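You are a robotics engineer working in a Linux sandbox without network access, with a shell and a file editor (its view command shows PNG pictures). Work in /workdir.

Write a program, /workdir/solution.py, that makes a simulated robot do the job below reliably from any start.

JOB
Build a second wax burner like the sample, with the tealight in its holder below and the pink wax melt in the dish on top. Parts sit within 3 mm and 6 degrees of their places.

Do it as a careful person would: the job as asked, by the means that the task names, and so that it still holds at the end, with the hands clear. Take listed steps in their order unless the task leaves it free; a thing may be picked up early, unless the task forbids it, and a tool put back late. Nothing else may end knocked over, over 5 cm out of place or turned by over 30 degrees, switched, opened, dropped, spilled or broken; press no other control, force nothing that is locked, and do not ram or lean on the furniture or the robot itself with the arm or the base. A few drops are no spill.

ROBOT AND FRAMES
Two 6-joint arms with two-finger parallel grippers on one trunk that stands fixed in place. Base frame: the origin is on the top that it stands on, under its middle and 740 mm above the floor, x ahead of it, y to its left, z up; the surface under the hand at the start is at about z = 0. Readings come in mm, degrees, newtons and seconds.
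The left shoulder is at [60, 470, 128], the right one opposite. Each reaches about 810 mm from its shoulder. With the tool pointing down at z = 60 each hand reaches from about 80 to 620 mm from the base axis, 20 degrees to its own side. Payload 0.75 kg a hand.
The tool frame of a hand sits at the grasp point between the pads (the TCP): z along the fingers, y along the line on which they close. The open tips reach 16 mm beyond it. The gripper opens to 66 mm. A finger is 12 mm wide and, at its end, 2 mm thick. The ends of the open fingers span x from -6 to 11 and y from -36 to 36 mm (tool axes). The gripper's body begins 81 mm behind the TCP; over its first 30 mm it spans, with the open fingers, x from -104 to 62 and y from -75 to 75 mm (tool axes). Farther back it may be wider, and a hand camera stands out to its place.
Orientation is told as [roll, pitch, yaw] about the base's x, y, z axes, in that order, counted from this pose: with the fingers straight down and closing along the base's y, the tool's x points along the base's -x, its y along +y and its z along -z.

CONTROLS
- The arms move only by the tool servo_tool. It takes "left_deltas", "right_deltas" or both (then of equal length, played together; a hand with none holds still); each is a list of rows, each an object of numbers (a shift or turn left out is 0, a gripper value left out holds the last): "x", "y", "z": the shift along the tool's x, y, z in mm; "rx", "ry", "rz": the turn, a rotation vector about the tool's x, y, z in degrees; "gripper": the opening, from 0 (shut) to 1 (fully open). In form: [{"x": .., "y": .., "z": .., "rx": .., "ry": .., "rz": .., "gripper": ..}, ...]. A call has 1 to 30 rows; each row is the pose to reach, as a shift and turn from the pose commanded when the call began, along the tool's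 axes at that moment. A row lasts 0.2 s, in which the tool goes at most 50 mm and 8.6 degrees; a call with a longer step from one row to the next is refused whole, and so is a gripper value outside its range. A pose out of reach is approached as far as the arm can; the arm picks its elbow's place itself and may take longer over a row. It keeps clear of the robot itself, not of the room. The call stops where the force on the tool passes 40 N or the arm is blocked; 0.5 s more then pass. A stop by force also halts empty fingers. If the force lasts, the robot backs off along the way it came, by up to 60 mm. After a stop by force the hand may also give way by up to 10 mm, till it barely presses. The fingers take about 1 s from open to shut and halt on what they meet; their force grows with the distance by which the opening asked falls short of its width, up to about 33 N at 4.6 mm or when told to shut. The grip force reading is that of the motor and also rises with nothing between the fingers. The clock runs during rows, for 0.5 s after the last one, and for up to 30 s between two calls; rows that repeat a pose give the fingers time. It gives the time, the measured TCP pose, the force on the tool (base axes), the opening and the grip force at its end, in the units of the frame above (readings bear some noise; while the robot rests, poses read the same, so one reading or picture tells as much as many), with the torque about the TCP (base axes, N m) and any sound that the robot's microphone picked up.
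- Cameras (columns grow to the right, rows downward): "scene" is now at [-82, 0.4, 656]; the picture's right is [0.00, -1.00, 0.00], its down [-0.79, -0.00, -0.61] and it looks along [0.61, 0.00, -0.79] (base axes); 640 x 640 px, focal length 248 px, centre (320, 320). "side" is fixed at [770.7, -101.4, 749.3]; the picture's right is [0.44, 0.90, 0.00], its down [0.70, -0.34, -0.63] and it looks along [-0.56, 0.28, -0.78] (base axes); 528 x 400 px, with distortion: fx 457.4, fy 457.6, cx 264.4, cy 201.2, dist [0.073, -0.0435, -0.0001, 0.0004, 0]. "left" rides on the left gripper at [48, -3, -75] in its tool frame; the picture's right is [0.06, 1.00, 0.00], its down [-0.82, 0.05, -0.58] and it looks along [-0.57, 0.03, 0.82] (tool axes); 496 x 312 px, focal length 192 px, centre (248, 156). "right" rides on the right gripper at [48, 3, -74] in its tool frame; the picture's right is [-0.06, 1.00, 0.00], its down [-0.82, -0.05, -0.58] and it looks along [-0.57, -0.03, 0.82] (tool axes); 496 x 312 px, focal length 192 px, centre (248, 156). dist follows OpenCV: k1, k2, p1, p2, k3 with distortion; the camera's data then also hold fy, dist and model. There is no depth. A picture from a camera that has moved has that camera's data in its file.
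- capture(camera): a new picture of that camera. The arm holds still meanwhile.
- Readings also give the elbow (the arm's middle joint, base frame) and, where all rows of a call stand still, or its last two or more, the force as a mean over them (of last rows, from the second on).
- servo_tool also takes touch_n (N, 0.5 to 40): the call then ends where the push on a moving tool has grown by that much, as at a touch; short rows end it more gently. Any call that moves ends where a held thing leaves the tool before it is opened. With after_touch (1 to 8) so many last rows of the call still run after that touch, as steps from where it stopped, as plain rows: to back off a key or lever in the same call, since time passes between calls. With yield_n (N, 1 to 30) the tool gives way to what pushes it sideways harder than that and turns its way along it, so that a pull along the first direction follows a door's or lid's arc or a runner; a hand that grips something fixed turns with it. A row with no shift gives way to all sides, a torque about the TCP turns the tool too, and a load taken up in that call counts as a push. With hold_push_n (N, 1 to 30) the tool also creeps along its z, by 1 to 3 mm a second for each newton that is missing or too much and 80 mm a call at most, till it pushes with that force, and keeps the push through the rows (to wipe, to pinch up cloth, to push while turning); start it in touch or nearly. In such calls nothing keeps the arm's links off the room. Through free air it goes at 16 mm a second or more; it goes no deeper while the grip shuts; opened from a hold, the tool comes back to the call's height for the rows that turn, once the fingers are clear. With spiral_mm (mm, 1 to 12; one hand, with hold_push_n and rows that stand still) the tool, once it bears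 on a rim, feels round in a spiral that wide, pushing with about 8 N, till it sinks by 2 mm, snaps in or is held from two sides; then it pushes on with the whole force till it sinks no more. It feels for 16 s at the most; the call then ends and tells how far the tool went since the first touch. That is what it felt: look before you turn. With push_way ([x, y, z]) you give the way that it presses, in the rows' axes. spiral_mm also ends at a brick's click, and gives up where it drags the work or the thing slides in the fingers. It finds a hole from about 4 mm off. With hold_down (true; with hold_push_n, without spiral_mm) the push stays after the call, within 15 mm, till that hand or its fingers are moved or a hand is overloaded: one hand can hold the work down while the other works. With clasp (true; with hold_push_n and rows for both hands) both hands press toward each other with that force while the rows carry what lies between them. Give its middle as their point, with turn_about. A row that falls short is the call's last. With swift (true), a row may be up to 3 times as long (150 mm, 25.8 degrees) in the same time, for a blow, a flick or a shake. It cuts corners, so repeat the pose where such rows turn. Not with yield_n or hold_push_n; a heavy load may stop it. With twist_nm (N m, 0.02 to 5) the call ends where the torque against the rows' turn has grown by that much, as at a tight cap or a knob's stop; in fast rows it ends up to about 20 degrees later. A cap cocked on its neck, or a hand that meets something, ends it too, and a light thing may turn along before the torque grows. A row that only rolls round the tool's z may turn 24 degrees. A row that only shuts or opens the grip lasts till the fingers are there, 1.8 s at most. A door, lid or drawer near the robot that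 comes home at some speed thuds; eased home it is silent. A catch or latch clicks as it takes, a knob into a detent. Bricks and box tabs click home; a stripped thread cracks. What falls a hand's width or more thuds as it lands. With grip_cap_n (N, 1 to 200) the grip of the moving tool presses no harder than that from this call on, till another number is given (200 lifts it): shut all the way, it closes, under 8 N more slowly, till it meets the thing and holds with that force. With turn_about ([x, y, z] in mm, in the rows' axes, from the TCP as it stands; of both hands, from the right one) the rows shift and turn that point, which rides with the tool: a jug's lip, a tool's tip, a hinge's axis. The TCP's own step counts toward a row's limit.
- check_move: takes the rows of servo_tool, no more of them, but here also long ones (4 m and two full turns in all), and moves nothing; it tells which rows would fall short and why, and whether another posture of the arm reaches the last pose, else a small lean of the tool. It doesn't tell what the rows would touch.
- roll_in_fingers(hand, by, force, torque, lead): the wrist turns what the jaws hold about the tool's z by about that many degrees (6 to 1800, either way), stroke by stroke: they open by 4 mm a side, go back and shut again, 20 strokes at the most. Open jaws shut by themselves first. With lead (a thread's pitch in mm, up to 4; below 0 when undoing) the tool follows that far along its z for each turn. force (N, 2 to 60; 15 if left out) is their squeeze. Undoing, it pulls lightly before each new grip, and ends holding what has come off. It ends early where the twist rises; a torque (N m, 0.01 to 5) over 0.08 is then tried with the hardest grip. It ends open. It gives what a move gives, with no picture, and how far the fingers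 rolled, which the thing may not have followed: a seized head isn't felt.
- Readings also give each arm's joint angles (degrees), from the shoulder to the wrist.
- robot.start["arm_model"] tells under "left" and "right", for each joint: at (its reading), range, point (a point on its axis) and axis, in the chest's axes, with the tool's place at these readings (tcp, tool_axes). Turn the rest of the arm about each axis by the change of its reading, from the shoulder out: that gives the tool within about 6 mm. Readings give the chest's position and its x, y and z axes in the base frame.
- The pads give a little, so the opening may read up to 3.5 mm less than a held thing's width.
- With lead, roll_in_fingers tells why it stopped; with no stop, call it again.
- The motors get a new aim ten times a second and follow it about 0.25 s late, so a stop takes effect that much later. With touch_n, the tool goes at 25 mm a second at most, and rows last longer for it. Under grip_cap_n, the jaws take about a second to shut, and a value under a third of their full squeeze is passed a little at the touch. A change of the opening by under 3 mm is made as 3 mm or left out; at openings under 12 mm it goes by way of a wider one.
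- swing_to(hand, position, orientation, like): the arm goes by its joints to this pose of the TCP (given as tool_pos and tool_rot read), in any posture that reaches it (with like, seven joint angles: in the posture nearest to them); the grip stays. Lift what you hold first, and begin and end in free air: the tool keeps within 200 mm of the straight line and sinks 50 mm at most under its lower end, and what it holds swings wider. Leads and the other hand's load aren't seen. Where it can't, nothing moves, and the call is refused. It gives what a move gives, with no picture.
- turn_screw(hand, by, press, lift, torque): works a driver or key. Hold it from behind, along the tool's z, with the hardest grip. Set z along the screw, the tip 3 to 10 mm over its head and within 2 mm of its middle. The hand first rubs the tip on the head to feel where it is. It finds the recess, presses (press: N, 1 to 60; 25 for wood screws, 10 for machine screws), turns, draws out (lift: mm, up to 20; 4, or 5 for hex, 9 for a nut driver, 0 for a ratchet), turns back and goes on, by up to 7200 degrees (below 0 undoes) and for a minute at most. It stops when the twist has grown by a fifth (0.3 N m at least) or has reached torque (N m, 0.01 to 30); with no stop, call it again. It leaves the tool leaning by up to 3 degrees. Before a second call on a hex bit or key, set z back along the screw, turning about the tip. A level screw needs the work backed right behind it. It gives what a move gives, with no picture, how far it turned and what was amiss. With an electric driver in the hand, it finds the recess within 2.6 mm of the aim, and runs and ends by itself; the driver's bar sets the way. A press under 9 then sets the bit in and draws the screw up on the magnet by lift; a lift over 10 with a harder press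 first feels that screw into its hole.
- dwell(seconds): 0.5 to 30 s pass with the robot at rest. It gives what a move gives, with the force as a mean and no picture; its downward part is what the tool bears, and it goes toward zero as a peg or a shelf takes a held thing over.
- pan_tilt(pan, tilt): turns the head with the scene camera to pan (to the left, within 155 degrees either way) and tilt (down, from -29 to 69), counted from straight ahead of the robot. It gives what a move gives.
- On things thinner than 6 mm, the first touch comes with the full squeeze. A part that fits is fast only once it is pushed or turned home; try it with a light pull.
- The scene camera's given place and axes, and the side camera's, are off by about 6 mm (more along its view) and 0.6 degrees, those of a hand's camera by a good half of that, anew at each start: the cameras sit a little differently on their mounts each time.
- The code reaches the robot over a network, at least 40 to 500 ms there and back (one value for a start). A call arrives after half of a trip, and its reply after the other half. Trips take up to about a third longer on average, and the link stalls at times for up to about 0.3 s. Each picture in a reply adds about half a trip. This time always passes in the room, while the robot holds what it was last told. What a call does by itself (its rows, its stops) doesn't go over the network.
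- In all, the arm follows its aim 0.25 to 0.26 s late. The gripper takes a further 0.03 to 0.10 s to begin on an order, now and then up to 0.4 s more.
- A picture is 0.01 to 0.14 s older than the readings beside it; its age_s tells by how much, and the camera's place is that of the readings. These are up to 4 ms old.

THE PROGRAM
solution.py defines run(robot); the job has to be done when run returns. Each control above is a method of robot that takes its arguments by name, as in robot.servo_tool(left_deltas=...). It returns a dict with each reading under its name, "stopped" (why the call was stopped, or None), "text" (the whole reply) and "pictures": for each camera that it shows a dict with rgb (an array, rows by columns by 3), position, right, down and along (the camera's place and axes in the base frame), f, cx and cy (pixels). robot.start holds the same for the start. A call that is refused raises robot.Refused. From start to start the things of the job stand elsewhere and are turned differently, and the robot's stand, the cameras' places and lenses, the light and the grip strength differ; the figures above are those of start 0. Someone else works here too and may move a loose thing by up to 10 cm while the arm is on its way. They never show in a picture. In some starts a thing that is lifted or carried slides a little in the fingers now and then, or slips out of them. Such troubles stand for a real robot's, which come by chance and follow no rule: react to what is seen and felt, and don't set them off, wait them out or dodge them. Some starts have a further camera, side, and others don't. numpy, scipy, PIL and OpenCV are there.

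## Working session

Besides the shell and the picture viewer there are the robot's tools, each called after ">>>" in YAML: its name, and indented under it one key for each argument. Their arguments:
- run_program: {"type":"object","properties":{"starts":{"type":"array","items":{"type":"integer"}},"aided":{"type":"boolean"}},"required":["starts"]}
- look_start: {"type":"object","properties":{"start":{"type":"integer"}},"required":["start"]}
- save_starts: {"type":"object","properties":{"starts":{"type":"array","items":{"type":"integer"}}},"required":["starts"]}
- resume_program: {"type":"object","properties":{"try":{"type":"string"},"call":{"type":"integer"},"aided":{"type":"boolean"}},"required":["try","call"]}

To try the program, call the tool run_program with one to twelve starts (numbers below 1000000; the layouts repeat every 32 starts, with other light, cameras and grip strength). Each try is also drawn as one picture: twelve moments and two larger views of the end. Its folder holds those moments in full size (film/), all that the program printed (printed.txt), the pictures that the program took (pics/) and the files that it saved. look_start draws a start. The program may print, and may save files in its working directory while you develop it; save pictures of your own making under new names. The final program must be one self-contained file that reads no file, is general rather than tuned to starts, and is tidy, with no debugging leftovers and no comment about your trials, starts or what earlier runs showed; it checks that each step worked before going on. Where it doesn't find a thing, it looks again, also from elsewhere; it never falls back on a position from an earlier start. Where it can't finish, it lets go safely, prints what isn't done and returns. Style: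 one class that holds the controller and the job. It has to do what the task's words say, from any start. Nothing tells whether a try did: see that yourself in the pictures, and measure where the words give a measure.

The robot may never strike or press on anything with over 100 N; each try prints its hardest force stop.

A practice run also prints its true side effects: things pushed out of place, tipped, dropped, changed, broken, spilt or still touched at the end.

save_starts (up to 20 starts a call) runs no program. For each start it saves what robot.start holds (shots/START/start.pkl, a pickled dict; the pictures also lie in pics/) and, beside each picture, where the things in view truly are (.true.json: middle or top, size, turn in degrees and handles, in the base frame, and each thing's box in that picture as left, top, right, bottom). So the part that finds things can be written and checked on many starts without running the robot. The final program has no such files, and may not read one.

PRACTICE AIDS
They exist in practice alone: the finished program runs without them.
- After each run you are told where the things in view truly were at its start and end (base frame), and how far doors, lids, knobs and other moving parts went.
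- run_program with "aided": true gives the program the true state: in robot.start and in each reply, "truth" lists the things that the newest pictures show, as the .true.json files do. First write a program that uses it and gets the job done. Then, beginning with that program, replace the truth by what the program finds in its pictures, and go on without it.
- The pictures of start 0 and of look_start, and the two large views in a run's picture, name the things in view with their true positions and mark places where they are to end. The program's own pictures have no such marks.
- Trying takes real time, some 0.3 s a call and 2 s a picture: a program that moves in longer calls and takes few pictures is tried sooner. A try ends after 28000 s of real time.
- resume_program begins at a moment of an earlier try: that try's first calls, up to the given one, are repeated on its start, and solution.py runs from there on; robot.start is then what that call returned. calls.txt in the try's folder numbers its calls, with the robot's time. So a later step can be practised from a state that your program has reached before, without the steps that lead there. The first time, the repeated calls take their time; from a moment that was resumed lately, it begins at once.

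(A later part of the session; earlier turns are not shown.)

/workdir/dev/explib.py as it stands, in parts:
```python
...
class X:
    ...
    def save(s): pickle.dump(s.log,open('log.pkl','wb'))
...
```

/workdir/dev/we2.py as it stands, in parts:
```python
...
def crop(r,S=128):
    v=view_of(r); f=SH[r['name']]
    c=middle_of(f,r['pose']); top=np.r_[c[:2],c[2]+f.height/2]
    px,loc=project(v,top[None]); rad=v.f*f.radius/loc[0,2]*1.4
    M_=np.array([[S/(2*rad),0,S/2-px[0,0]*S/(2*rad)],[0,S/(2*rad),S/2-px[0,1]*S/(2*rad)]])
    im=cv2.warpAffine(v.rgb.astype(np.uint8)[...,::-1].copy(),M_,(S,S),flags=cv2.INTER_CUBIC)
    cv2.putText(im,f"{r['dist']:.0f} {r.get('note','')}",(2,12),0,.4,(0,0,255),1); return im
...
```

>>> run_program:
  starts: [248,249,250,251,252,253,254,255,256,257]

```text
start 248: the program ran to its end; ended at 499 s after 271 calls; force stops 0; side effects: none; picture: runs/061_start248/film.png
truly, at the start (base frame, mm): burner base middle [378.0, 163.0, 18.0], turned 88.0 degrees; brass leg middle [455.0, 272.0, 65.0], turned 88.0 degrees; brass leg middle [405.0, 274.0, 65.0], turned 88.0 degrees; brass leg middle [355.0, 276.0, 65.0], turned 88.0 degrees; tealight holder middle [253.0, 274.0, 9.0], turned -35.0 degrees; white tealight middle [499.0, -42.0, 21.0], turned 30.0 degrees; burner ring middle [376.0, 21.0, 23.0], turned 88.0 degrees; melt dish middle [492.0, -150.0, 20.0], turned -109.0 degrees; pink wax melt middle [388.0, -85.0, 18.0], turned 167.0 degrees; sample burner middle [384.0, 391.0, 70.0], turned 88.0 degrees; teal kit board middle [416.0, 162.0, 15.0], turned 88.0 degrees
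truly, at the end (base frame, mm): burner base middle [378.0, 163.0, 18.0], turned 88.0 degrees; brass leg middle [401.0, 199.0, 67.0], turned 58.0 degrees; brass leg middle [398.0, 126.0, 67.0], turned 73.0 degrees; brass leg middle [336.0, 164.0, 67.0], turned 73.0 degrees; tealight holder middle [378.0, 164.0, 31.0], turned -35.0 degrees; white tealight middle [379.0, 163.0, 38.0], turned 60.0 degrees; burner ring middle [378.0, 163.0, 112.0], turned 88.0 degrees; melt dish middle [379.0, 162.0, 118.0], turned -16.0 degrees; pink wax melt middle [378.0, 162.0, 118.0], turned -92.0 degrees; sample burner middle [384.0, 391.0, 70.0], turned 88.0 degrees; purple t-shirt middle [334.0, -502.0, 33.0], its own corners (two of the hem, then the upper outer ends) [[361.0, -458.0, 35.0], [370.0, -481.0, 1.0], [328.0, -542.0, 1.0], [310.0, -385.0, 11.0]], the middle of its top edge [272.0, -495.0, 2.0], 18% lying open; red tape gun middle [196.0, 729.0, 29.0], turned 100.0 degrees; teal kit board middle [416.0, 162.0, 15.0], turned 88.0 degrees
The burner is built.

start 249: the program ran to its end; ended at 424 s after 253 calls; force stops 0; side effects: none; picture: runs/061_start249/film.png
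truly, at the start (base frame, mm): burner base middle [373.0, 212.0, 18.0], turned 82.0 degrees; brass leg middle [462.0, 313.0, 65.0], turned 82.0 degrees; brass leg middle [412.0, 320.0, 65.0], turned 82.0 degrees; brass leg middle [363.0, 327.0, 65.0], turned 82.0 degrees; tealight holder middle [518.0, 317.0, 18.0], turned 2.0 degrees; white tealight middle [502.0, 37.0, 18.0], turned 164.0 degrees; burner ring middle [356.0, 72.0, 23.0], turned 82.0 degrees; melt dish middle [286.0, -72.0, 22.0], turned 153.0 degrees; pink wax melt middle [480.0, -27.0, 18.0], turned -7.0 degrees; purple t-shirt middle [335.0, -502.0, 33.0], its own corners (two of the hem, then the upper outer ends) [[361.0, -458.0, 35.0], [370.0, -481.0, 1.0], [328.0, -542.0, 1.0], [310.0, -385.0, 11.0]], the middle of its top edge [272.0, -495.0, 2.0], 18% lying open; sample burner middle [404.0, 438.0, 70.0], turned 82.0 degrees; teal kit board middle [411.0, 207.0, 15.0], turned 82.0 degrees; red tape gun middle [196.0, 729.0, 29.0], turned 100.0 degrees
truly, at the end (base frame, mm): burner base middle [374.0, 213.0, 18.0], turned 82.0 degrees; brass leg middle [400.0, 245.0, 67.0], turned 96.0 degrees; brass leg middle [389.0, 174.0, 67.0], turned 67.0 degrees; brass leg middle [332.0, 219.0, 67.0], turned 68.0 degrees; tealight holder middle [374.0, 213.0, 31.0], turned 1.0 degrees; white tealight middle [374.0, 214.0, 38.0], turned -67.0 degrees; burner ring middle [374.0, 213.0, 112.0], turned 82.0 degrees; melt dish middle [375.0, 213.0, 118.0], turned -177.0 degrees; pink wax melt middle [374.0, 213.0, 118.0], turned 52.0 degrees; sample burner middle [404.0, 438.0, 70.0], turned 82.0 degrees; purple t-shirt middle [335.0, -502.0, 33.0], its own corners (two of the hem, then the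 upper outer ends) [[361.0, -458.0, 35.0], [370.0, -481.0, 1.0], [328.0, -542.0, 1.0], [310.0, -385.0, 11.0]], the middle of its top edge [272.0, -495.0, 2.0], 18% lying open; teal kit board middle [411.0, 207.0, 15.0], turned 82.0 degrees; red tape gun middle [196.0, 729.0, 29.0], turned 100.0 degrees
The burner is built.

start 250: the program ran to its end; ended at 371 s after 239 calls; force stops 0; side effects: none; picture: runs/061_start250/film.png
truly, at the start (base frame, mm): burner base middle [339.0, 199.0, 18.0], turned 87.0 degrees; brass leg middle [417.0, 307.0, 65.0], turned 87.0 degrees; brass leg middle [368.0, 310.0, 65.0], turned 87.0 degrees; brass leg middle [318.0, 312.0, 65.0], turned 87.0 degrees; tealight holder middle [446.0, 183.0, 18.0], turned 179.0 degrees; white tealight middle [433.0, 10.0, 21.0], turned 103.0 degrees; burner ring middle [334.0, 57.0, 23.0], turned 87.0 degrees; melt dish middle [264.0, -83.0, 22.0], turned -16.0 degrees; pink wax melt middle [450.0, -86.0, 18.0], turned -120.0 degrees; sample burner middle [349.0, 427.0, 70.0], turned 87.0 degrees; teal kit board middle [377.0, 197.0, 15.0], turned 87.0 degrees
truly, at the end (base frame, mm): burner base middle [339.0, 199.0, 18.0], turned 87.0 degrees; brass leg middle [362.0, 234.0, 67.0], turned 41.0 degrees; brass leg middle [357.0, 162.0, 67.0], turned 57.0 degrees; brass leg middle [297.0, 201.0, 67.0], turned 72.0 degrees; tealight holder middle [339.0, 199.0, 31.0], turned 166.0 degrees; white tealight middle [339.0, 198.0, 38.0], turned 100.0 degrees; burner ring middle [339.0, 200.0, 112.0], turned 87.0 degrees; melt dish middle [339.0, 200.0, 118.0], turned 43.0 degrees; pink wax melt middle [338.0, 199.0, 118.0], turned -33.0 degrees; sample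 burner middle [349.0, 427.0, 70.0], turned 87.0 degrees; purple t-shirt middle [334.0, -502.0, 33.0], its own corners (two of the hem, then the upper outer ends) [[361.0, -458.0, 35.0], [370.0, -481.0, 1.0], [328.0, -542.0, 1.0], [310.0, -385.0, 11.0]], the middle of its top edge [272.0, -495.0, 2.0], 18% lying open; teal kit board middle [377.0, 197.0, 15.0], turned 87.0 degrees; red tape gun middle [196.0, 729.0, 29.0], turned 100.0 degrees
The burner is built.

start 251: the program ran to its end; ended at 389 s after 221 calls; force stops 0; side effects: none; picture: runs/061_start251/film.png
truly, at the start (base frame, mm): burner base middle [210.0, 9.0, 18.0], turned -92.0 degrees; brass leg middle [134.0, -101.0, 65.0], turned -92.0 degrees; brass leg middle [184.0, -103.0, 65.0], turned -92.0 degrees; brass leg middle [234.0, -104.0, 65.0], turned -92.0 degrees; tealight holder middle [112.0, 69.0, 18.0], turned -92.0 degrees; white tealight middle [92.0, -116.0, 21.0], turned 79.0 degrees; burner ring middle [211.0, 151.0, 23.0], turned -92.0 degrees; melt dish middle [227.0, 287.0, 22.0], turned 81.0 degrees; pink wax melt middle [91.0, 166.0, 18.0], turned 110.0 degrees; sample burner middle [206.0, -219.0, 70.0], turned -92.0 degrees; teal kit board middle [172.0, 10.0, 15.0], turned -92.0 degrees
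truly, at the end (base frame, mm): burner base middle [210.0, 9.0, 18.0], turned -92.0 degrees; brass leg middle [189.0, -27.0, 67.0], turned -106.0 degrees; brass leg middle [190.0, 46.0, 67.0], turned -106.0 degrees; brass leg middle [253.0, 8.0, 67.0], turned -63.0 degrees; tealight holder middle [211.0, 9.0, 31.0], turned -62.0 degrees; white tealight middle [211.0, 9.0, 38.0], turned 108.0 degrees; burner ring middle [210.0, 8.0, 112.0], turned -91.0 degrees; melt dish middle [210.0, 8.0, 118.0], turned 66.0 degrees; pink wax melt middle [210.0, 10.0, 118.0], turned 122.0 degrees; red tape gun middle [354.0, -529.0, 29.0], turned -80.0 degrees; brown shipping carton left top flap middle [220.0, -660.0, 9.0], turned to 0.0 degrees (shut 90.0, open 0.0); sample burner middle [206.0, -219.0, 70.0], turned -92.0 degrees; purple t-shirt middle [215.0, 702.0, 33.0], its own corners (two of the hem, then the upper outer ends) [[189.0, 658.0, 35.0], [180.0, 681.0, 1.0], [222.0, 742.0, 1.0], [240.0, 585.0, 11.0]], the middle of its top edge [278.0, 695.0, 2.0], 18% lying open; brown shipping carton front top flap middle [224.0, -695.0, 2.0], turned to 0.0 degrees (shut 90.0, open 0.0); brown shipping carton left wall middle [130.0, -660.0, 9.0], turned to 2.0 degrees (shut 90.0, open 0.0); brown shipping carton middle [130.0, -695.0, 2.0], turned -90.0 degrees
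truly, parts that move: brown shipping carton left top flap turns from 90 (shut) to 0 (open) degrees: 0 at the start, 0 to 0 on the way, 0 at the end; brown shipping carton front top flap turns from 90 (shut) to 0 (open) degrees: 0 at the start, 0 to 0 on the way, 0 at the end; brown shipping carton left wall turns from 90 (shut) to 0 (open) degrees: 2 at the start, 2 to 2 on the way, 2 at the end
The burner is built.

start 252: the program ran to its end; ended at 374 s after 227 calls; force stops 0; side effects: none; picture: runs/061_start252/film.png
truly, at the start (base frame, mm): burner base middle [365.0, 244.0, 18.0], turned 89.0 degrees; brass leg middle [440.0, 355.0, 65.0], turned 89.0 degrees; brass leg middle [390.0, 356.0, 65.0], turned 89.0 degrees; brass leg middle [340.0, 357.0, 65.0], turned 89.0 degrees; tealight holder middle [520.0, 24.0, 14.0], turned 152.0 degrees; white tealight middle [247.0, -59.0, 12.0], turned 23.0 degrees; burner ring middle [367.0, 102.0, 23.0], turned 89.0 degrees; melt dish middle [353.0, -50.0, 22.0], turned -167.0 degrees; pink wax melt middle [430.0, -9.0, 18.0], turned 89.0 degrees; sample burner middle [366.0, 472.0, 70.0], turned 89.0 degrees; teal kit board middle [403.0, 244.0, 15.0], turned 89.0 degrees
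truly, at the end (base frame, mm): burner base middle [366.0, 244.0, 18.0], turned 89.0 degrees; brass leg middle [387.0, 280.0, 67.0], turned 104.0 degrees; brass leg middle [386.0, 208.0, 67.0], turned 75.0 degrees; brass leg middle [324.0, 245.0, 67.0], turned 75.0 degrees; tealight holder middle [366.0, 244.0, 31.0], turned -150.0 degrees; white tealight middle [367.0, 244.0, 38.0], turned 69.0 degrees; burner ring middle [366.0, 244.0, 112.0], turned 89.0 degrees; melt dish middle [367.0, 244.0, 118.0], turned -166.0 degrees; pink wax melt middle [366.0, 245.0, 118.0], turned 119.0 degrees; sample burner middle [366.0, 472.0, 70.0], turned 89.0 degrees; purple t-shirt middle [334.0, -502.0, 33.0], its own corners (two of the hem, then the upper outer ends) [[361.0, -458.0, 35.0], [370.0, -481.0, 1.0], [328.0, -542.0, 1.0], [310.0, -385.0, 11.0]], the middle of its top edge [272.0, -495.0, 2.0], 18% lying open; teal kit board middle [404.0, 244.0, 15.0], turned 89.0 degrees; red tape gun middle [196.0, 729.0, 29.0], turned 100.0 degrees
The burner is built.

start 253: the program ran to its end; ended at 520 s after 280 calls; force stops 0; side effects: none; picture: runs/061_start253/film.png
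truly, at the start (base frame, mm): burner base middle [347.0, 170.0, 18.0], turned 90.0 degrees; brass leg middle [420.0, 282.0, 65.0], turned 90.0 degrees; brass leg middle [370.0, 282.0, 65.0], turned 90.0 degrees; brass leg middle [320.0, 282.0, 65.0], turned 90.0 degrees; tealight holder middle [521.0, 0.0, 9.0], turned -88.0 degrees; white tealight middle [508.0, -92.0, 16.0], turned -104.0 degrees; burner ring middle [350.0, 28.0, 23.0], turned 90.0 degrees; melt dish middle [284.0, -84.0, 22.0], turned 160.0 degrees; pink wax melt middle [375.0, -141.0, 14.0], turned -133.0 degrees; teal kit board middle [385.0, 170.0, 15.0], turned 90.0 degrees; sample burner middle [345.0, 398.0, 70.0], turned 90.0 degrees
truly, at the end (base frame, mm): burner base middle [348.0, 171.0, 18.0], turned 90.0 degrees; brass leg middle [369.0, 207.0, 67.0], turned 60.0 degrees; brass leg middle [369.0, 134.0, 67.0], turned 75.0 degrees; brass leg middle [306.0, 171.0, 67.0], turned 90.0 degrees; tealight holder middle [348.0, 171.0, 31.0], turned -88.0 degrees; white tealight middle [348.0, 170.0, 38.0], turned -44.0 degrees; burner ring middle [348.0, 170.0, 112.0], turned 90.0 degrees; melt dish middle [348.0, 170.0, 118.0], turned -170.0 degrees; pink wax melt middle [348.0, 171.0, 118.0], turned -30.0 degrees; sample burner middle [345.0, 398.0, 70.0], turned 90.0 degrees; purple t-shirt middle [335.0, -502.0, 33.0], its own corners (two of the hem, then the upper outer ends) [[361.0, -458.0, 35.0], [370.0, -481.0, 1.0], [328.0, -542.0, 1.0], [310.0, -385.0, 11.0]], the middle of its top edge [272.0, -495.0, 2.0], 18% lying open; teal kit board middle [385.0, 170.0, 15.0], turned 90.0 degrees; red tape gun middle [196.0, 729.0, 29.0], turned 100.0 degrees
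The burner is built.

start 254: the program ran to its end; ended at 401 s after 229 calls; force stops 0; side effects: none; picture: runs/061_start254/film.png
truly, at the start (base frame, mm): burner base middle [203.0, 30.0, 18.0], turned -90.0 degrees; brass leg middle [130.0, -82.0, 65.0], turned -90.0 degrees; brass leg middle [180.0, -82.0, 65.0], turned -90.0 degrees; brass leg middle [230.0, -82.0, 65.0], turned -90.0 degrees; tealight holder middle [103.0, 88.0, 18.0], turned -90.0 degrees; white tealight middle [29.0, 247.0, 12.0], turned -29.0 degrees; burner ring middle [200.0, 172.0, 23.0], turned -90.0 degrees; melt dish middle [303.0, 289.0, 13.0], turned 12.0 degrees; pink wax melt middle [107.0, 223.0, 18.0], turned -113.0 degrees; teal kit board middle [165.0, 30.0, 15.0], turned -90.0 degrees; sample burner middle [205.0, -198.0, 70.0], turned -90.0 degrees
truly, at the end (base frame, mm): burner base middle [203.0, 30.0, 18.0], turned -90.0 degrees; brass leg middle [182.0, -7.0, 67.0], turned -105.0 degrees; brass leg middle [182.0, 66.0, 67.0], turned -104.0 degrees; brass leg middle [245.0, 30.0, 67.0], turned 60.0 degrees; tealight holder middle [204.0, 30.0, 31.0], turned -60.0 degrees; white tealight middle [203.0, 31.0, 38.0], turned 61.0 degrees; burner ring middle [203.0, 29.0, 112.0], turned -90.0 degrees; melt dish middle [203.0, 29.0, 118.0], turned -18.0 degrees; pink wax melt middle [203.0, 29.0, 118.0], turned -90.0 degrees; red tape gun middle [354.0, -529.0, 29.0], turned -80.0 degrees; brown shipping carton left top flap middle [220.0, -660.0, 9.0], turned to 0.0 degrees (shut 90.0, open 0.0); purple t-shirt middle [215.0, 702.0, 33.0], its own corners (two of the hem, then the upper outer ends) [[189.0, 658.0, 35.0], [180.0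, 681.0, 1.0], [222.0, 742.0, 1.0], [240.0, 585.0, 11.0]], the middle of its top edge [278.0, 695.0, 2.0], 18% lying open; brown shipping carton front top flap middle [224.0, -695.0, 2.0], turned to 0.0 degrees (shut 90.0, open 0.0); sample burner middle [205.0, -198.0, 70.0], turned -90.0 degrees; brown shipping carton left wall middle [130.0, -660.0, 9.0], turned to 2.0 degrees (shut 90.0, open 0.0); brown shipping carton left bottom flap middle [40.0, -660.0, 9.0], turned to 0.0 degrees (shut 90.0, open 0.0)
truly, parts that move: brown shipping carton left top flap turns from 90 (shut) to 0 (open) degrees: 0 at the start, 0 to 0 on the way, 0 at the end; brown shipping carton front top flap turns from 90 (shut) to 0 (open) degrees: 0 at the start, 0 to 0 on the way, 0 at the end; brown shipping carton left wall turns from 90 (shut) to 0 (open) degrees: 2 at the start, 2 to 2 on the way, 2 at the end; brown shipping carton left bottom flap turns from 90 (shut) to 0 (open) degrees: 0 at the start, 0 to 0 on the way, 0 at the end
The burner is built.

start 255: the program ran to its end; ended at 508 s after 301 calls; force stops 0; side effects: none; picture: runs/061_start255/film.png
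truly, at the start (base frame, mm): burner base middle [384.0, 206.0, 18.0], turned 87.0 degrees; brass leg middle [463.0, 313.0, 65.0], turned 87.0 degrees; brass leg middle [413.0, 316.0, 65.0], turned 87.0 degrees; brass leg middle [364.0, 319.0, 65.0], turned 87.0 degrees; tealight holder middle [518.0, -91.0, 16.0], turned -142.0 degrees; white tealight middle [265.0, 19.0, 12.0], turned -2.0 degrees; burner ring middle [378.0, 64.0, 23.0], turned 87.0 degrees; melt dish middle [407.0, -101.0, 21.0], turned -172.0 degrees; pink wax melt middle [492.0, -1.0, 18.0], turned 95.0 degrees; teal kit board middle [422.0, 203.0, 15.0], turned 87.0 degrees; sample burner middle [395.0, 433.0, 70.0], turned 87.0 degrees
truly, at the end (base frame, mm): burner base middle [384.0, 205.0, 18.0], turned 86.0 degrees; brass leg middle [408.0, 240.0, 67.0], turned 100.0 degrees; brass leg middle [403.0, 167.0, 67.0], turned 72.0 degrees; brass leg middle [343.0, 208.0, 67.0], turned 56.0 degrees; tealight holder middle [384.0, 205.0, 31.0], turned -68.0 degrees; white tealight middle [383.0, 205.0, 38.0], turned -1.0 degrees; burner ring middle [384.0, 205.0, 112.0], turned 87.0 degrees; melt dish middle [384.0, 205.0, 118.0], turned -81.0 degrees; pink wax melt middle [384.0, 205.0, 118.0], turned 177.0 degrees; sample burner middle [395.0, 433.0, 70.0], turned 87.0 degrees; purple t-shirt middle [334.0, -502.0, 33.0], its own corners (two of the hem, then the upper outer ends) [[361.0, -458.0, 35.0], [370.0, -481.0, 1.0], [328.0, -542.0, 1.0], [310.0, -385.0, 11.0]], the middle of its top edge [272.0, -495.0, 2.0], 18% lying open; teal kit board middle [422.0, 203.0, 15.0], turned 87.0 degrees; red tape gun middle [196.0, 729.0, 29.0], turned 100.0 degrees
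The burner is built.

start 256: the program ran to its end; ended at 371 s after 227 calls; force stops 0; side effects: none; picture: runs/061_start256/film.png
truly, at the start (base frame, mm): burner base middle [368.0, 184.0, 18.0], turned 86.0 degrees; brass leg middle [448.0, 291.0, 65.0], turned 86.0 degrees; brass leg middle [398.0, 294.0, 65.0], turned 86.0 degrees; brass leg middle [348.0, 297.0, 65.0], turned 86.0 degrees; tealight holder middle [465.0, 120.0, 18.0], turned 86.0 degrees; white tealight middle [377.0, -91.0, 21.0], turned 53.0 degrees; burner ring middle [363.0, 42.0, 23.0], turned 86.0 degrees; melt dish middle [251.0, -108.0, 13.0], turned -75.0 degrees; pink wax melt middle [452.0, -67.0, 18.0], turned -41.0 degrees; sample burner middle [380.0, 412.0, 70.0], turned 86.0 degrees; teal kit board middle [406.0, 182.0, 15.0], turned 86.0 degrees
truly, at the end (base frame, mm): burner base middle [369.0, 184.0, 18.0], turned 86.0 degrees; brass leg middle [392.0, 219.0, 67.0], turned 41.0 degrees; brass leg middle [388.0, 146.0, 67.0], turned 71.0 degrees; brass leg middle [327.0, 187.0, 67.0], turned 72.0 degrees; tealight holder middle [369.0, 184.0, 31.0], turned 86.0 degrees; white tealight middle [369.0, 184.0, 38.0], turned 68.0 degrees; burner ring middle [369.0, 184.0, 112.0], turned 86.0 degrees; melt dish middle [369.0, 184.0, 118.0], turned -60.0 degrees; pink wax melt middle [369.0, 184.0, 118.0], turned 56.0 degrees; sample burner middle [380.0, 412.0, 70.0], turned 86.0 degrees; purple t-shirt middle [334.0, -502.0, 33.0], its own corners (two of the hem, then the upper outer ends) [[361.0, -458.0, 35.0], [370.0, -481.0, 1.0], [328.0, -542.0, 1.0], [310.0, -385.0, 11.0]], the middle of its top edge [272.0, -495.0, 2.0], 18%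 lying open; teal kit board middle [406.0, 182.0, 15.0], turned 86.0 degrees; red tape gun middle [196.0, 729.0, 29.0], turned 100.0 degrees
The burner is built.

start 257: the program ran to its end; ended at 509 s after 275 calls; force stops 0; side effects: none; picture: runs/061_start257/film.png
truly, at the start (base frame, mm): burner base middle [365.0, 172.0, 18.0], turned 81.0 degrees; brass leg middle [455.0, 270.0, 65.0], turned 81.0 degrees; brass leg middle [406.0, 278.0, 65.0], turned 81.0 degrees; brass leg middle [356.0, 287.0, 65.0], turned 81.0 degrees; tealight holder middle [454.0, 98.0, 18.0], turned 81.0 degrees; white tealight middle [451.0, -109.0, 21.0], turned -117.0 degrees; burner ring middle [345.0, 31.0, 23.0], turned 81.0 degrees; melt dish middle [270.0, -105.0, 22.0], turned -86.0 degrees; pink wax melt middle [388.0, -103.0, 18.0], turned -123.0 degrees; sample burner middle [399.0, 397.0, 70.0], turned 81.0 degrees; teal kit board middle [402.0, 166.0, 15.0], turned 81.0 degrees
truly, at the end (base frame, mm): burner base middle [365.0, 171.0, 18.0], turned 81.0 degrees; brass leg middle [392.0, 204.0, 67.0], turned 95.0 degrees; brass leg middle [380.0, 132.0, 67.0], turned 66.0 degrees; brass leg middle [324.0, 178.0, 67.0], turned 65.0 degrees; tealight holder middle [364.0, 171.0, 31.0], turned 81.0 degrees; white tealight middle [364.0, 171.0, 38.0], turned -28.0 degrees; burner ring middle [365.0, 172.0, 112.0], turned 81.0 degrees; melt dish middle [364.0, 171.0, 118.0], turned -55.0 degrees; pink wax melt middle [364.0, 172.0, 118.0], turned -69.0 degrees; purple t-shirt middle [334.0, -502.0, 33.0], its own corners (two of the hem, then the upper outer ends) [[361.0, -458.0, 35.0], [370.0, -481.0, 1.0], [328.0, -542.0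, 1.0], [310.0, -385.0, 11.0]], the middle of its top edge [272.0, -495.0, 2.0], 18% lying open; sample burner middle [399.0, 397.0, 70.0], turned 81.0 degrees; red tape gun middle [196.0, 729.0, 29.0], turned 100.0 degrees; teal kit board middle [402.0, 165.0, 15.0], turned 81.0 degrees
The burner is built.
```

>>> run_program:
  starts: [258,259,260,261,262,263,264,265,266,267]

```text
start 258: the program ran to its end; ended at 488 s after 295 calls; force stops 0; side effects: none; picture: runs/062_start258/film.png
truly, at the start (base frame, mm): burner base middle [347.0, 170.0, 18.0], turned 90.0 degrees; brass leg middle [420.0, 282.0, 65.0], turned 90.0 degrees; brass leg middle [370.0, 282.0, 65.0], turned 90.0 degrees; brass leg middle [320.0, 282.0, 65.0], turned 90.0 degrees; tealight holder middle [447.0, 112.0, 18.0], turned 90.0 degrees; white tealight middle [509.0, -67.0, 16.0], turned 90.0 degrees; burner ring middle [350.0, 28.0, 23.0], turned 90.0 degrees; melt dish middle [312.0, -139.0, 20.0], turned -135.0 degrees; pink wax melt middle [427.0, -139.0, 15.0], turned -87.0 degrees; sample burner middle [345.0, 398.0, 70.0], turned 90.0 degrees; teal kit board middle [385.0, 170.0, 15.0], turned 90.0 degrees
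truly, at the end (base frame, mm): burner base middle [347.0, 170.0, 18.0], turned 90.0 degrees; brass leg middle [368.0, 206.0, 67.0], turned 59.0 degrees; brass leg middle [368.0, 133.0, 67.0], turned 75.0 degrees; brass leg middle [306.0, 170.0, 67.0], turned 75.0 degrees; tealight holder middle [347.0, 170.0, 31.0], turned 92.0 degrees; white tealight middle [347.0, 170.0, 38.0], turned 151.0 degrees; burner ring middle [347.0, 169.0, 112.0], turned 90.0 degrees; melt dish middle [348.0, 170.0, 118.0], turned -71.0 degrees; pink wax melt middle [346.0, 170.0, 118.0], turned 30.0 degrees; sample burner middle [345.0, 398.0, 70.0], turned 90.0 degrees; purple t-shirt middle [334.0, -502.0, 33.0], its own corners (two of the hem, then the upper outer ends) [[361.0, -458.0, 35.0], [370.0, -481.0, 1.0], [328.0, -542.0, 1.0], [310.0, -385.0, 11.0]], the middle of its top edge [272.0, -495.0, 2.0], 18% lying open; teal kit board middle [385.0, 170.0, 15.0], turned 90.0 degrees; red tape gun middle [196.0, 729.0, 29.0], turned 100.0 degrees
Trouble: the tealight lies otherwise than was thought
The burner is built.

start 259: the program ran to its end; ended at 440 s after 238 calls; force stops 0; side effects: none; picture: runs/062_start259/film.png
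truly, at the start (base frame, mm): burner base middle [348.0, 211.0, 18.0], turned 85.0 degrees; brass leg middle [432.0, 316.0, 65.0], turned 85.0 degrees; brass leg middle [382.0, 321.0, 65.0], turned 85.0 degrees; brass leg middle [332.0, 325.0, 65.0], turned 85.0 degrees; tealight holder middle [443.0, 144.0, 18.0], turned 85.0 degrees; white tealight middle [448.0, -94.0, 21.0], turned 57.0 degrees; burner ring middle [338.0, 70.0, 23.0], turned 85.0 degrees; melt dish middle [286.0, -65.0, 22.0], turned 119.0 degrees; pink wax melt middle [481.0, 34.0, 16.0], turned -135.0 degrees; sample burner middle [368.0, 439.0, 70.0], turned 85.0 degrees; teal kit board middle [386.0, 208.0, 15.0], turned 85.0 degrees
truly, at the end (base frame, mm): burner base middle [350.0, 210.0, 18.0], turned 84.0 degrees; brass leg middle [375.0, 244.0, 67.0], turned 98.0 degrees; brass leg middle [367.0, 172.0, 67.0], turned 69.0 degrees; brass leg middle [308.0, 214.0, 67.0], turned 54.0 degrees; tealight holder middle [350.0, 210.0, 31.0], turned 83.0 degrees; white tealight middle [350.0, 210.0, 38.0], turned 97.0 degrees; burner ring middle [350.0, 210.0, 112.0], turned 84.0 degrees; melt dish middle [351.0, 210.0, 118.0], turned 118.0 degrees; pink wax melt middle [350.0, 209.0, 118.0], turned 54.0 degrees; sample burner middle [368.0, 439.0, 70.0], turned 85.0 degrees; purple t-shirt middle [334.0, -502.0, 33.0], its own corners (two of the hem, then the upper outer ends) [[361.0, -458.0, 35.0], [370.0, -481.0, 1.0], [328.0, -542.0, 1.0], [310.0, -385.0, 11.0]], the middle of its top edge [272.0, -495.0, 2.0], 18% lying open; teal kit board middle [386.0, 208.0, 15.0], turned 85.0 degrees; red tape gun middle [196.0, 729.0, 29.0], turned 100.0 degrees
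The burner is built.

start 260: the program ran to its end; ended at 352 s after 225 calls; force stops 0; side effects: none; picture: runs/062_start260/film.png
truly, at the start (base frame, mm): burner base middle [369.0, 185.0, 18.0], turned 87.0 degrees; brass leg middle [448.0, 293.0, 65.0], turned 87.0 degrees; brass leg middle [398.0, 295.0, 65.0], turned 87.0 degrees; brass leg middle [348.0, 298.0, 65.0], turned 87.0 degrees; tealight holder middle [466.0, 121.0, 18.0], turned 87.0 degrees; white tealight middle [518.0, 27.0, 17.0], turned 77.0 degrees; burner ring middle [365.0, 43.0, 23.0], turned 87.0 degrees; melt dish middle [300.0, -134.0, 18.0], turned 76.0 degrees; pink wax melt middle [245.0, 23.0, 9.0], turned -97.0 degrees; sample burner middle [379.0, 412.0, 70.0], turned 87.0 degrees; teal kit board middle [407.0, 183.0, 15.0], turned 87.0 degrees
truly, at the end (base frame, mm): burner base middle [369.0, 184.0, 18.0], turned 87.0 degrees; brass leg middle [392.0, 219.0, 67.0], turned 56.0 degrees; brass leg middle [388.0, 147.0, 67.0], turned 72.0 degrees; brass leg middle [328.0, 186.0, 67.0], turned 73.0 degrees; tealight holder middle [370.0, 185.0, 31.0], turned 87.0 degrees; white tealight middle [370.0, 185.0, 38.0], turned 105.0 degrees; burner ring middle [370.0, 184.0, 112.0], turned 87.0 degrees; melt dish middle [370.0, 184.0, 118.0], turned 136.0 degrees; pink wax melt middle [370.0, 184.0, 118.0], turned -63.0 degrees; sample burner middle [379.0, 412.0, 70.0], turned 87.0 degrees; purple t-shirt middle [334.0, -502.0, 33.0], its own corners (two of the hem, then the upper outer ends) [[361.0, -458.0, 35.0], [370.0, -481.0, 1.0], [328.0, -542.0, 1.0], [310.0, -385.0, 11.0]], the middle of its top edge [272.0, -495.0, 2.0], 18%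 lying open; teal kit board middle [407.0, 183.0, 15.0], turned 87.0 degrees; red tape gun middle [196.0, 729.0, 29.0], turned 100.0 degrees
The burner is built.

start 261: the program ran to its end; ended at 426 s after 255 calls; force stops 0; side effects: none; picture: runs/062_start261/film.png
truly, at the start (base frame, mm): burner base middle [359.0, 241.0, 18.0], turned 84.0 degrees; brass leg middle [444.0, 344.0, 65.0], turned 84.0 degrees; brass leg middle [394.0, 350.0, 65.0], turned 84.0 degrees; brass leg middle [345.0, 355.0, 65.0], turned 84.0 degrees; tealight holder middle [453.0, 173.0, 18.0], turned 84.0 degrees; white tealight middle [420.0, -84.0, 16.0], turned -126.0 degrees; burner ring middle [347.0, 100.0, 23.0], turned 84.0 degrees; melt dish middle [256.0, 4.0, 20.0], turned 78.0 degrees; pink wax melt middle [492.0, 44.0, 15.0], turned -177.0 degrees; purple t-shirt middle [335.0, -502.0, 33.0], its own corners (two of the hem, then the upper outer ends) [[361.0, -458.0, 35.0], [370.0, -481.0, 1.0], [328.0, -542.0, 1.0], [310.0, -385.0, 11.0]], the middle of its top edge [272.0, -495.0, 2.0], 18% lying open; sample burner middle [382.0, 468.0, 70.0], turned 84.0 degrees; teal kit board middle [397.0, 237.0, 15.0], turned 84.0 degrees
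truly, at the end (base frame, mm): burner base middle [359.0, 241.0, 18.0], turned 84.0 degrees; brass leg middle [385.0, 275.0, 67.0], turned 98.0 degrees; brass leg middle [376.0, 203.0, 67.0], turned 69.0 degrees; brass leg middle [318.0, 246.0, 67.0], turned 70.0 degrees; tealight holder middle [359.0, 241.0, 31.0], turned 84.0 degrees; white tealight middle [359.0, 242.0, 38.0], turned -82.0 degrees; burner ring middle [359.0, 241.0, 112.0], turned 83.0 degrees; melt dish middle [359.0, 241.0, 118.0], turned 127.0 degrees; pink wax melt middle [358.0, 241.0, 118.0], turned -127.0 degrees; sample burner middle [382.0, 468.0, 70.0], turned 84.0 degrees; purple t-shirt middle [335.0, -502.0, 33.0], its own corners (two of the hem, then the upper outer ends) [[361.0, -458.0, 35.0], [370.0, -481.0, 1.0], [328.0, -542.0, 1.0], [310.0, -385.0, 11.0]], the middle of its top edge [272.0, -495.0, 2.0], 18% lying open; teal kit board middle [397.0, 237.0, 15.0], turned 84.0 degrees; red tape gun middle [196.0, 729.0, 29.0], turned 100.0 degrees
The burner is built.

start 262: the program ran to its end; ended at 520 s after 273 calls; force stops 0; side effects: none; picture: runs/062_start262/film.png
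truly, at the start (base frame, mm): burner base middle [357.0, 162.0, 18.0], turned 89.0 degrees; brass leg middle [431.0, 273.0, 65.0], turned 89.0 degrees; brass leg middle [381.0, 274.0, 65.0], turned 89.0 degrees; brass leg middle [331.0, 274.0, 65.0], turned 89.0 degrees; tealight holder middle [485.0, 3.0, 18.0], turned 89.0 degrees; white tealight middle [246.0, -85.0, 12.0], turned -40.0 degrees; burner ring middle [358.0, 20.0, 23.0], turned 89.0 degrees; melt dish middle [492.0, -70.0, 22.0], turned 84.0 degrees; pink wax melt middle [407.0, -120.0, 18.0], turned 28.0 degrees; teal kit board middle [395.0, 161.0, 15.0], turned 89.0 degrees; sample burner middle [358.0, 390.0, 70.0], turned 89.0 degrees
truly, at the end (base frame, mm): burner base middle [356.0, 162.0, 18.0], turned 89.0 degrees; brass leg middle [379.0, 198.0, 67.0], turned 58.0 degrees; brass leg middle [376.0, 126.0, 67.0], turned 73.0 degrees; brass leg middle [314.0, 163.0, 67.0], turned 74.0 degrees; tealight holder middle [356.0, 163.0, 31.0], turned 88.0 degrees; white tealight middle [356.0, 163.0, 38.0], turned -58.0 degrees; burner ring middle [356.0, 163.0, 112.0], turned 89.0 degrees; melt dish middle [356.0, 163.0, 118.0], turned 83.0 degrees; pink wax melt middle [357.0, 163.0, 118.0], turned 59.0 degrees; sample burner middle [358.0, 390.0, 70.0], turned 89.0 degrees; purple t-shirt middle [335.0, -502.0, 33.0], its own corners (two of the hem, then the upper outer ends) [[361.0, -458.0, 35.0], [370.0, -481.0, 1.0], [328.0, -542.0, 1.0], [310.0, -385.0, 11.0]], the middle of its top edge [272.0, -495.0, 2.0], 18% lying open; red tape gun middle [196.0, 729.0, 29.0], turned 100.0 degrees; teal kit board middle [395.0, 161.0, 15.0], turned 89.0 degrees
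Trouble: the melt lies otherwise than was thought
The burner is built.

start 263: the program ran to its end; ended at 416 s after 237 calls; force stops 0; side effects: none; picture: runs/062_start263/film.png
truly, at the start (base frame, mm): burner base middle [206.0, 50.0, 18.0], turned -90.0 degrees; brass leg middle [133.0, -62.0, 65.0], turned -90.0 degrees; brass leg middle [183.0, -62.0, 65.0], turned -90.0 degrees; brass leg middle [233.0, -62.0, 65.0], turned -90.0 degrees; tealight holder middle [106.0, 108.0, 18.0], turned -90.0 degrees; white tealight middle [102.0, 190.0, 21.0], turned -90.0 degrees; burner ring middle [203.0, 192.0, 23.0], turned -90.0 degrees; melt dish middle [256.0, 347.0, 22.0], turned -16.0 degrees; pink wax melt middle [35.0, 204.0, 9.0], turned 159.0 degrees; red tape gun middle [354.0, -529.0, 29.0], turned -80.0 degrees; brown shipping carton left top flap middle [220.0, -660.0, 9.0], turned to 0.0 degrees (shut 90.0, open 0.0); brown shipping carton front top flap middle [224.0, -695.0, 2.0], turned to 0.0 degrees (shut 90.0, open 0.0); sample burner middle [208.0, -178.0, 70.0], turned -90.0 degrees; brown shipping carton left wall middle [130.0, -660.0, 9.0], turned to 2.0 degrees (shut 90.0, open 0.0); purple t-shirt middle [215.0, 702.0, 33.0], its own corners (two of the hem, then the upper outer ends) [[189.0, 658.0, 35.0], [180.0, 681.0, 1.0], [222.0, 742.0, 1.0], [240.0, 585.0, 11.0]], the middle of its top edge [278.0, 695.0, 2.0], 18% lying open; carton leaflet middle [619.0, -780.0, 133.0], turned -90.0 degrees
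truly, at the end (base frame, mm): burner base middle [206.0, 51.0, 18.0], turned -89.0 degrees; brass leg middle [186.0, 14.0, 67.0], turned -103.0 degrees; brass leg middle [185.0, 87.0, 67.0], turned -82.0 degrees; brass leg middle [248.0, 51.0, 67.0], turned 74.0 degrees; tealight holder middle [207.0, 50.0, 31.0], turned -58.0 degrees; white tealight middle [207.0, 50.0, 38.0], turned -133.0 degrees; burner ring middle [207.0, 50.0, 112.0], turned -89.0 degrees; melt dish middle [207.0, 49.0, 118.0], turned -60.0 degrees; pink wax melt middle [207.0, 50.0, 118.0], turned -119.0 degrees; red tape gun middle [354.0, -529.0, 29.0], turned -80.0 degrees; brown shipping carton left top flap middle [220.0, -660.0, 9.0], turned to 0.0 degrees (shut 90.0, open 0.0); purple t-shirt middle [215.0, 702.0, 33.0], its own corners (two of the hem, then the upper outer ends) [[189.0, 658.0, 35.0], [180.0, 681.0, 1.0], [222.0, 742.0, 1.0], [240.0, 585.0, 11.0]], the middle of its top edge [278.0, 695.0, 2.0], 18% lying open; brown shipping carton front top flap middle [224.0, -695.0, 2.0], turned to 0.0 degrees (shut 90.0, open 0.0); sample burner middle [208.0, -178.0, 70.0], turned -90.0 degrees; brown shipping carton left wall middle [130.0, -660.0, 9.0], turned to 2.0 degrees (shut 90.0, open 0.0); brown shipping carton left bottom flap middle [40.0, -660.0, 9.0], turned to 0.0 degrees (shut 90.0, open 0.0)
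truly, parts that move: brown shipping carton left top flap turns from 90 (shut) to 0 (open) degrees: 0 at the start, 0 to 0 on the way, 0 at the end; brown shipping carton front top flap turns from 90 (shut) to 0 (open) degrees: 0 at the start, 0 to 0 on the way, 0 at the end; brown shipping carton left wall turns from 90 (shut) to 0 (open) degrees: 2 at the start, 2 to 2 on the way, 2 at the end; brown shipping carton left bottom flap turns from 90 (shut) to 0 (open) degrees: 0 at the start, 0 to 0 on the way, 0 at the end
The burner is built.

start 264: the program ran to its end; ended at 470 s after 284 calls; force stops 0; side effects: none; picture: runs/062_start264/film.png
truly, at the start (base frame, mm): burner base middle [387.0, 193.0, 18.0], turned 84.0 degrees; brass leg middle [470.0, 297.0, 65.0], turned 84.0 degrees; brass leg middle [421.0, 302.0, 65.0], turned 84.0 degrees; brass leg middle [371.0, 307.0, 65.0], turned 84.0 degrees; tealight holder middle [480.0, 125.0, 18.0], turned 84.0 degrees; white tealight middle [279.0, -39.0, 16.0], turned -24.0 degrees; burner ring middle [376.0, 51.0, 23.0], turned 84.0 degrees; melt dish middle [521.0, -62.0, 18.0], turned 80.0 degrees; pink wax melt middle [347.0, -101.0, 18.0], turned -172.0 degrees; sample burner middle [407.0, 420.0, 70.0], turned 84.0 degrees; teal kit board middle [425.0, 189.0, 15.0], turned 84.0 degrees
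truly, at the end (base frame, mm): burner base middle [387.0, 193.0, 18.0], turned 84.0 degrees; brass leg middle [412.0, 226.0, 67.0], turned 98.0 degrees; brass leg middle [405.0, 154.0, 67.0], turned 69.0 degrees; brass leg middle [346.0, 197.0, 67.0], turned 55.0 degrees; tealight holder middle [387.0, 193.0, 31.0], turned 84.0 degrees; white tealight middle [386.0, 193.0, 38.0], turned 36.0 degrees; burner ring middle [388.0, 192.0, 112.0], turned 84.0 degrees; melt dish middle [388.0, 192.0, 118.0], turned -151.0 degrees; pink wax melt middle [388.0, 193.0, 118.0], turned -96.0 degrees; sample burner middle [407.0, 420.0, 70.0], turned 84.0 degrees; purple t-shirt middle [334.0, -502.0, 33.0], its own corners (two of the hem, then the upper outer ends) [[361.0, -458.0, 35.0], [370.0, -481.0, 1.0], [328.0, -542.0, 1.0], [310.0, -385.0, 11.0]], the middle of its top edge [272.0, -495.0, 2.0], 18% lying open; teal kit board middle [425.0, 189.0, 15.0], turned 84.0 degrees; red tape gun middle [196.0, 729.0, 29.0], turned 100.0 degrees
The burner is built.

start 265: the program ran to its end; ended at 451 s after 268 calls; force stops 0; side effects: none; picture: runs/062_start265/film.png
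truly, at the start (base frame, mm): burner base middle [343.0, 235.0, 18.0], turned 92.0 degrees; brass leg middle [412.0, 350.0, 65.0], turned 92.0 degrees; brass leg middle [362.0, 348.0, 65.0], turned 92.0 degrees; brass leg middle [312.0, 346.0, 65.0], turned 92.0 degrees; tealight holder middle [507.0, 31.0, 14.0], turned -115.0 degrees; white tealight middle [452.0, 99.0, 21.0], turned 92.0 degrees; burner ring middle [351.0, 93.0, 23.0], turned 92.0 degrees; melt dish middle [301.0, -26.0, 22.0], turned 156.0 degrees; pink wax melt middle [450.0, -70.0, 15.0], turned -167.0 degrees; sample burner middle [334.0, 463.0, 70.0], turned 92.0 degrees; teal kit board middle [381.0, 236.0, 15.0], turned 92.0 degrees
truly, at the end (base frame, mm): burner base middle [344.0, 235.0, 18.0], turned 92.0 degrees; brass leg middle [364.0, 272.0, 67.0], turned 46.0 degrees; brass leg middle [366.0, 199.0, 67.0], turned 76.0 degrees; brass leg middle [302.0, 234.0, 67.0], turned 69.0 degrees; tealight holder middle [344.0, 236.0, 31.0], turned -70.0 degrees; white tealight middle [344.0, 235.0, 38.0], turned 79.0 degrees; burner ring middle [344.0, 235.0, 112.0], turned 92.0 degrees; melt dish middle [344.0, 236.0, 118.0], turned 158.0 degrees; pink wax melt middle [343.0, 235.0, 118.0], turned -58.0 degrees; sample burner middle [334.0, 463.0, 70.0], turned 92.0 degrees; purple t-shirt middle [334.0, -502.0, 33.0], its own corners (two of the hem, then the upper outer ends) [[361.0, -458.0, 35.0], [370.0, -481.0, 1.0], [328.0, -542.0, 1.0], [310.0, -385.0, 11.0]], the middle of its top edge [272.0, -495.0, 2.0], 18% lying open; teal kit board middle [381.0, 236.0, 15.0], turned 92.0 degrees; red tape gun middle [196.0, 729.0, 29.0], turned 100.0 degrees
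Trouble: the dish slipped out of the fingers
Trouble: the melt lies otherwise than was thought
The burner is built.

start 266: the program ran to its end; ended at 378 s after 241 calls; force stops 0; side effects: none; picture: runs/062_start266/film.png
truly, at the start (base frame, mm): burner base middle [395.0, 196.0, 18.0], turned 87.0 degrees; brass leg middle [473.0, 304.0, 65.0], turned 87.0 degrees; brass leg middle [423.0, 307.0, 65.0], turned 87.0 degrees; brass leg middle [373.0, 309.0, 65.0], turned 87.0 degrees; tealight holder middle [492.0, 133.0, 18.0], turned 87.0 degrees; white tealight middle [519.0, -10.0, 21.0], turned -162.0 degrees; burner ring middle [391.0, 54.0, 23.0], turned 87.0 degrees; melt dish middle [430.0, -82.0, 22.0], turned -71.0 degrees; pink wax melt middle [520.0, -80.0, 18.0], turned 18.0 degrees; sample burner middle [404.0, 424.0, 70.0], turned 87.0 degrees; teal kit board middle [433.0, 194.0, 15.0], turned 87.0 degrees
truly, at the end (base frame, mm): burner base middle [395.0, 196.0, 18.0], turned 87.0 degrees; brass leg middle [417.0, 231.0, 67.0], turned 101.0 degrees; brass leg middle [414.0, 159.0, 67.0], turned 72.0 degrees; brass leg middle [353.0, 198.0, 67.0], turned 73.0 degrees; tealight holder middle [395.0, 196.0, 31.0], turned 88.0 degrees; white tealight middle [394.0, 197.0, 38.0], turned -135.0 degrees; burner ring middle [395.0, 196.0, 112.0], turned 88.0 degrees; melt dish middle [395.0, 196.0, 118.0], turned -56.0 degrees; pink wax melt middle [395.0, 196.0, 118.0], turned 88.0 degrees; sample burner middle [404.0, 424.0, 70.0], turned 87.0 degrees; purple t-shirt middle [334.0, -502.0, 33.0], its own corners (two of the hem, then the upper outer ends) [[361.0, -458.0, 35.0], [370.0, -481.0, 1.0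], [328.0, -542.0, 1.0], [310.0, -385.0, 11.0]], the middle of its top edge [272.0, -495.0, 2.0], 18% lying open; teal kit board middle [433.0, 194.0, 15.0], turned 87.0 degrees; red tape gun middle [196.0, 729.0, 29.0], turned 100.0 degrees
The burner is built.

start 267: the program ran to its end; ended at 464 s after 262 calls; force stops 0; side effects: none; picture: runs/062_start267/film.png
truly, at the start (base frame, mm): burner base middle [391.0, 237.0, 18.0], turned 89.0 degrees; brass leg middle [467.0, 347.0, 65.0], turned 89.0 degrees; brass leg middle [417.0, 349.0, 65.0], turned 89.0 degrees; brass leg middle [367.0, 350.0, 65.0], turned 89.0 degrees; tealight holder middle [518.0, 386.0, 18.0], turned -20.0 degrees; white tealight middle [502.0, -116.0, 12.0], turned 57.0 degrees; burner ring middle [391.0, 95.0, 23.0], turned 89.0 degrees; melt dish middle [420.0, -61.0, 22.0], turned 29.0 degrees; pink wax melt middle [253.0, -102.0, 9.0], turned 79.0 degrees; sample burner middle [394.0, 465.0, 70.0], turned 89.0 degrees; teal kit board middle [429.0, 236.0, 15.0], turned 89.0 degrees
truly, at the end (base frame, mm): burner base middle [391.0, 237.0, 18.0], turned 89.0 degrees; brass leg middle [413.0, 273.0, 67.0], turned 103.0 degrees; brass leg middle [411.0, 200.0, 67.0], turned 74.0 degrees; brass leg middle [350.0, 238.0, 67.0], turned 59.0 degrees; tealight holder middle [391.0, 238.0, 31.0], turned -47.0 degrees; white tealight middle [391.0, 238.0, 38.0], turned 116.0 degrees; burner ring middle [392.0, 237.0, 112.0], turned 88.0 degrees; melt dish middle [392.0, 238.0, 118.0], turned 59.0 degrees; pink wax melt middle [391.0, 239.0, 118.0], turned 118.0 degrees; sample burner middle [394.0, 465.0, 70.0], turned 89.0 degrees; purple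 t-shirt middle [334.0, -502.0, 33.0], its own corners (two of the hem, then the upper outer ends) [[361.0, -458.0, 35.0], [370.0, -481.0, 1.0], [328.0, -542.0, 1.0], [310.0, -385.0, 11.0]], the middle of its top edge [272.0, -495.0, 2.0], 18% lying open; teal kit board middle [429.0, 236.0, 15.0], turned 89.0 degrees; red tape gun middle [196.0, 729.0, 29.0], turned 100.0 degrees
The burner is built.
```

```bash
cd /workdir && cmp solution.py runs/062_start267/solution.py && cmp solution.py runs/060_start236/solution.py && echo same-file
python - <<'EOF'
import glob,os
from PIL import Image, ImageDraw
rows=sorted(glob.glob('runs/062_start*'))
W,H=330,208
M=Image.new('RGB',(W*5,H*4))
for i,d in enumerate(rows):
    p=sorted(f for f in glob.glob(d+'/pics/*.png') if 'left' in f or 'right' in f)
    p.sort(key=lambda f:int(os.path.basename(f).split('_')[0]))
    im=Image.open(p[-1]).convert('RGB').resize((W,H)); ImageDraw.Draw(im).text((4,4),d[-3:]+' '+os.path.basename(p[-1]),fill='yellow')
    M.paste(im,(i%5*W,(i//5)*2*H))
    e=Image.open(sorted(glob.glob(d+'/film/*.png'))[-1]).convert('RGB'); w,h=e.size
    e=e.crop((int(w*.12),int(h*.38),int(w*.78),int(h*.38+w*.66*H/W))).resize((W,H),Image.LANCZOS)
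    M.paste(e,(i%5*W,((i//5)*2+1)*H))
M.save('pics/final10.png')
EOF
grep -nE "^class |^import |^from |print\(" solution.py; grep -niE "start [0-9]|trial|earlier run|debug|TODO|layout|practice|aided" solution.py; sed -n 1,24p solution.py; grep -nE "^\s*#" solution.py | cut -c1-130; cat runs/06[012]_*/printed.txt | sort | uniq -c
```

```text
same-file
8:from copy import copy
9:from itertools import chain as chained, product
10:from types import SimpleNamespace as Record
12:import cv2
13:import numpy as np
14:from scipy.spatial.transform import Rotation
919:class BurnerBuilder:
1941:            print(f'Trouble: {trouble}')
1955:        print('Not done: ' + ', '.join(missing) if missing else 'The burner is built.')
"""Builds a wax burner like the sample on the kit board.

The head camera finds the board and the loose parts. The hand cameras fit the edges of
known shapes, which tells where the hand truly is, where each part lies and how it sits
in the fingers. Poses are 4 x 4 matrices in the board's frame (origin on the table under
its middle, x toward the sample, z up). Units are mm, degrees and newtons.
"""
from copy import copy
from itertools import chain as chained, product
from types import SimpleNamespace as Record

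import cv2
import numpy as np
from scipy.spatial.transform import Rotation

UP = np.array([0.0, 0, 1])
DOWN = np.diag([-1.0, 1, -1, 1])
# From these tilts on, a part counts as toppled and as upside down.
TOPPLED, UPSIDE_DOWN = 50, 125


# ---------------------------------------------------------------- poses

def frame(shift=(0, 0, 0), turn=(0, 0, 0)):
18:# From these tilts on, a part counts as toppled and as upside down.
22:# ---------------------------------------------------------------- poses
92:# ---------------------------------------------------------------- shapes
94:# A cue is a mix of red, green and blue that is higher on a surface than beside it.
95:# Any change of colour will do for a surface that mirrors.
160:# The kit's design: the board, where it is laid out for each part, and the holes for the legs.
167:# What is fixed on the board, as middle of the top and half sizes: the rack, the ring's
168:# three rails and the label.
203:# One finger's outline in the tool frame, y counted outward from its pad: the far and
204:# near corners of the tip, two points up the outer side, and one up the inner side.
346:# ---------------------------------------------------------------- pictures
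755:# ---------------------------------------------------------------- arms
763:# An arm's readings are off by a turn of each joint, a shift and turn of the room, a shift
764:# that rides with the tool, and a little play, which changes as the arm moves.
904:# ---------------------------------------------------------------- the job
906:# Doubt about a part's pose (three shifts, three turns) in different situations.
966:    # ------------------------------------------------------------ moving
1144:    # ------------------------------------------------------------ seeing
1248:    # Each of the next four yields poses to try for a part, with their doubt and a bias.
1532:    # ------------------------------------------------------------ planning
1698:    # ------------------------------------------------------------ handling
1828:        # An arm that presses down gives way outward, so it aims a little short.
1880:    # ------------------------------------------------------------ the order of work
1922:        # What no hand can take may have been seen wrongly, so it gets another look.
     32 The burner is built.
      5 Trouble: the dish slipped out of the fingers
      1 Trouble: the fingers missed the dish
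      1 Trouble: the leg 1 slipped out of the fingers
      3 Trouble: the melt lies otherwise than was thought
      1 Trouble: the melt slipped out of the fingers
      1 Trouble: the ring slipped out of the fingers
      1 Trouble: the tealight lies otherwise than was thought
```

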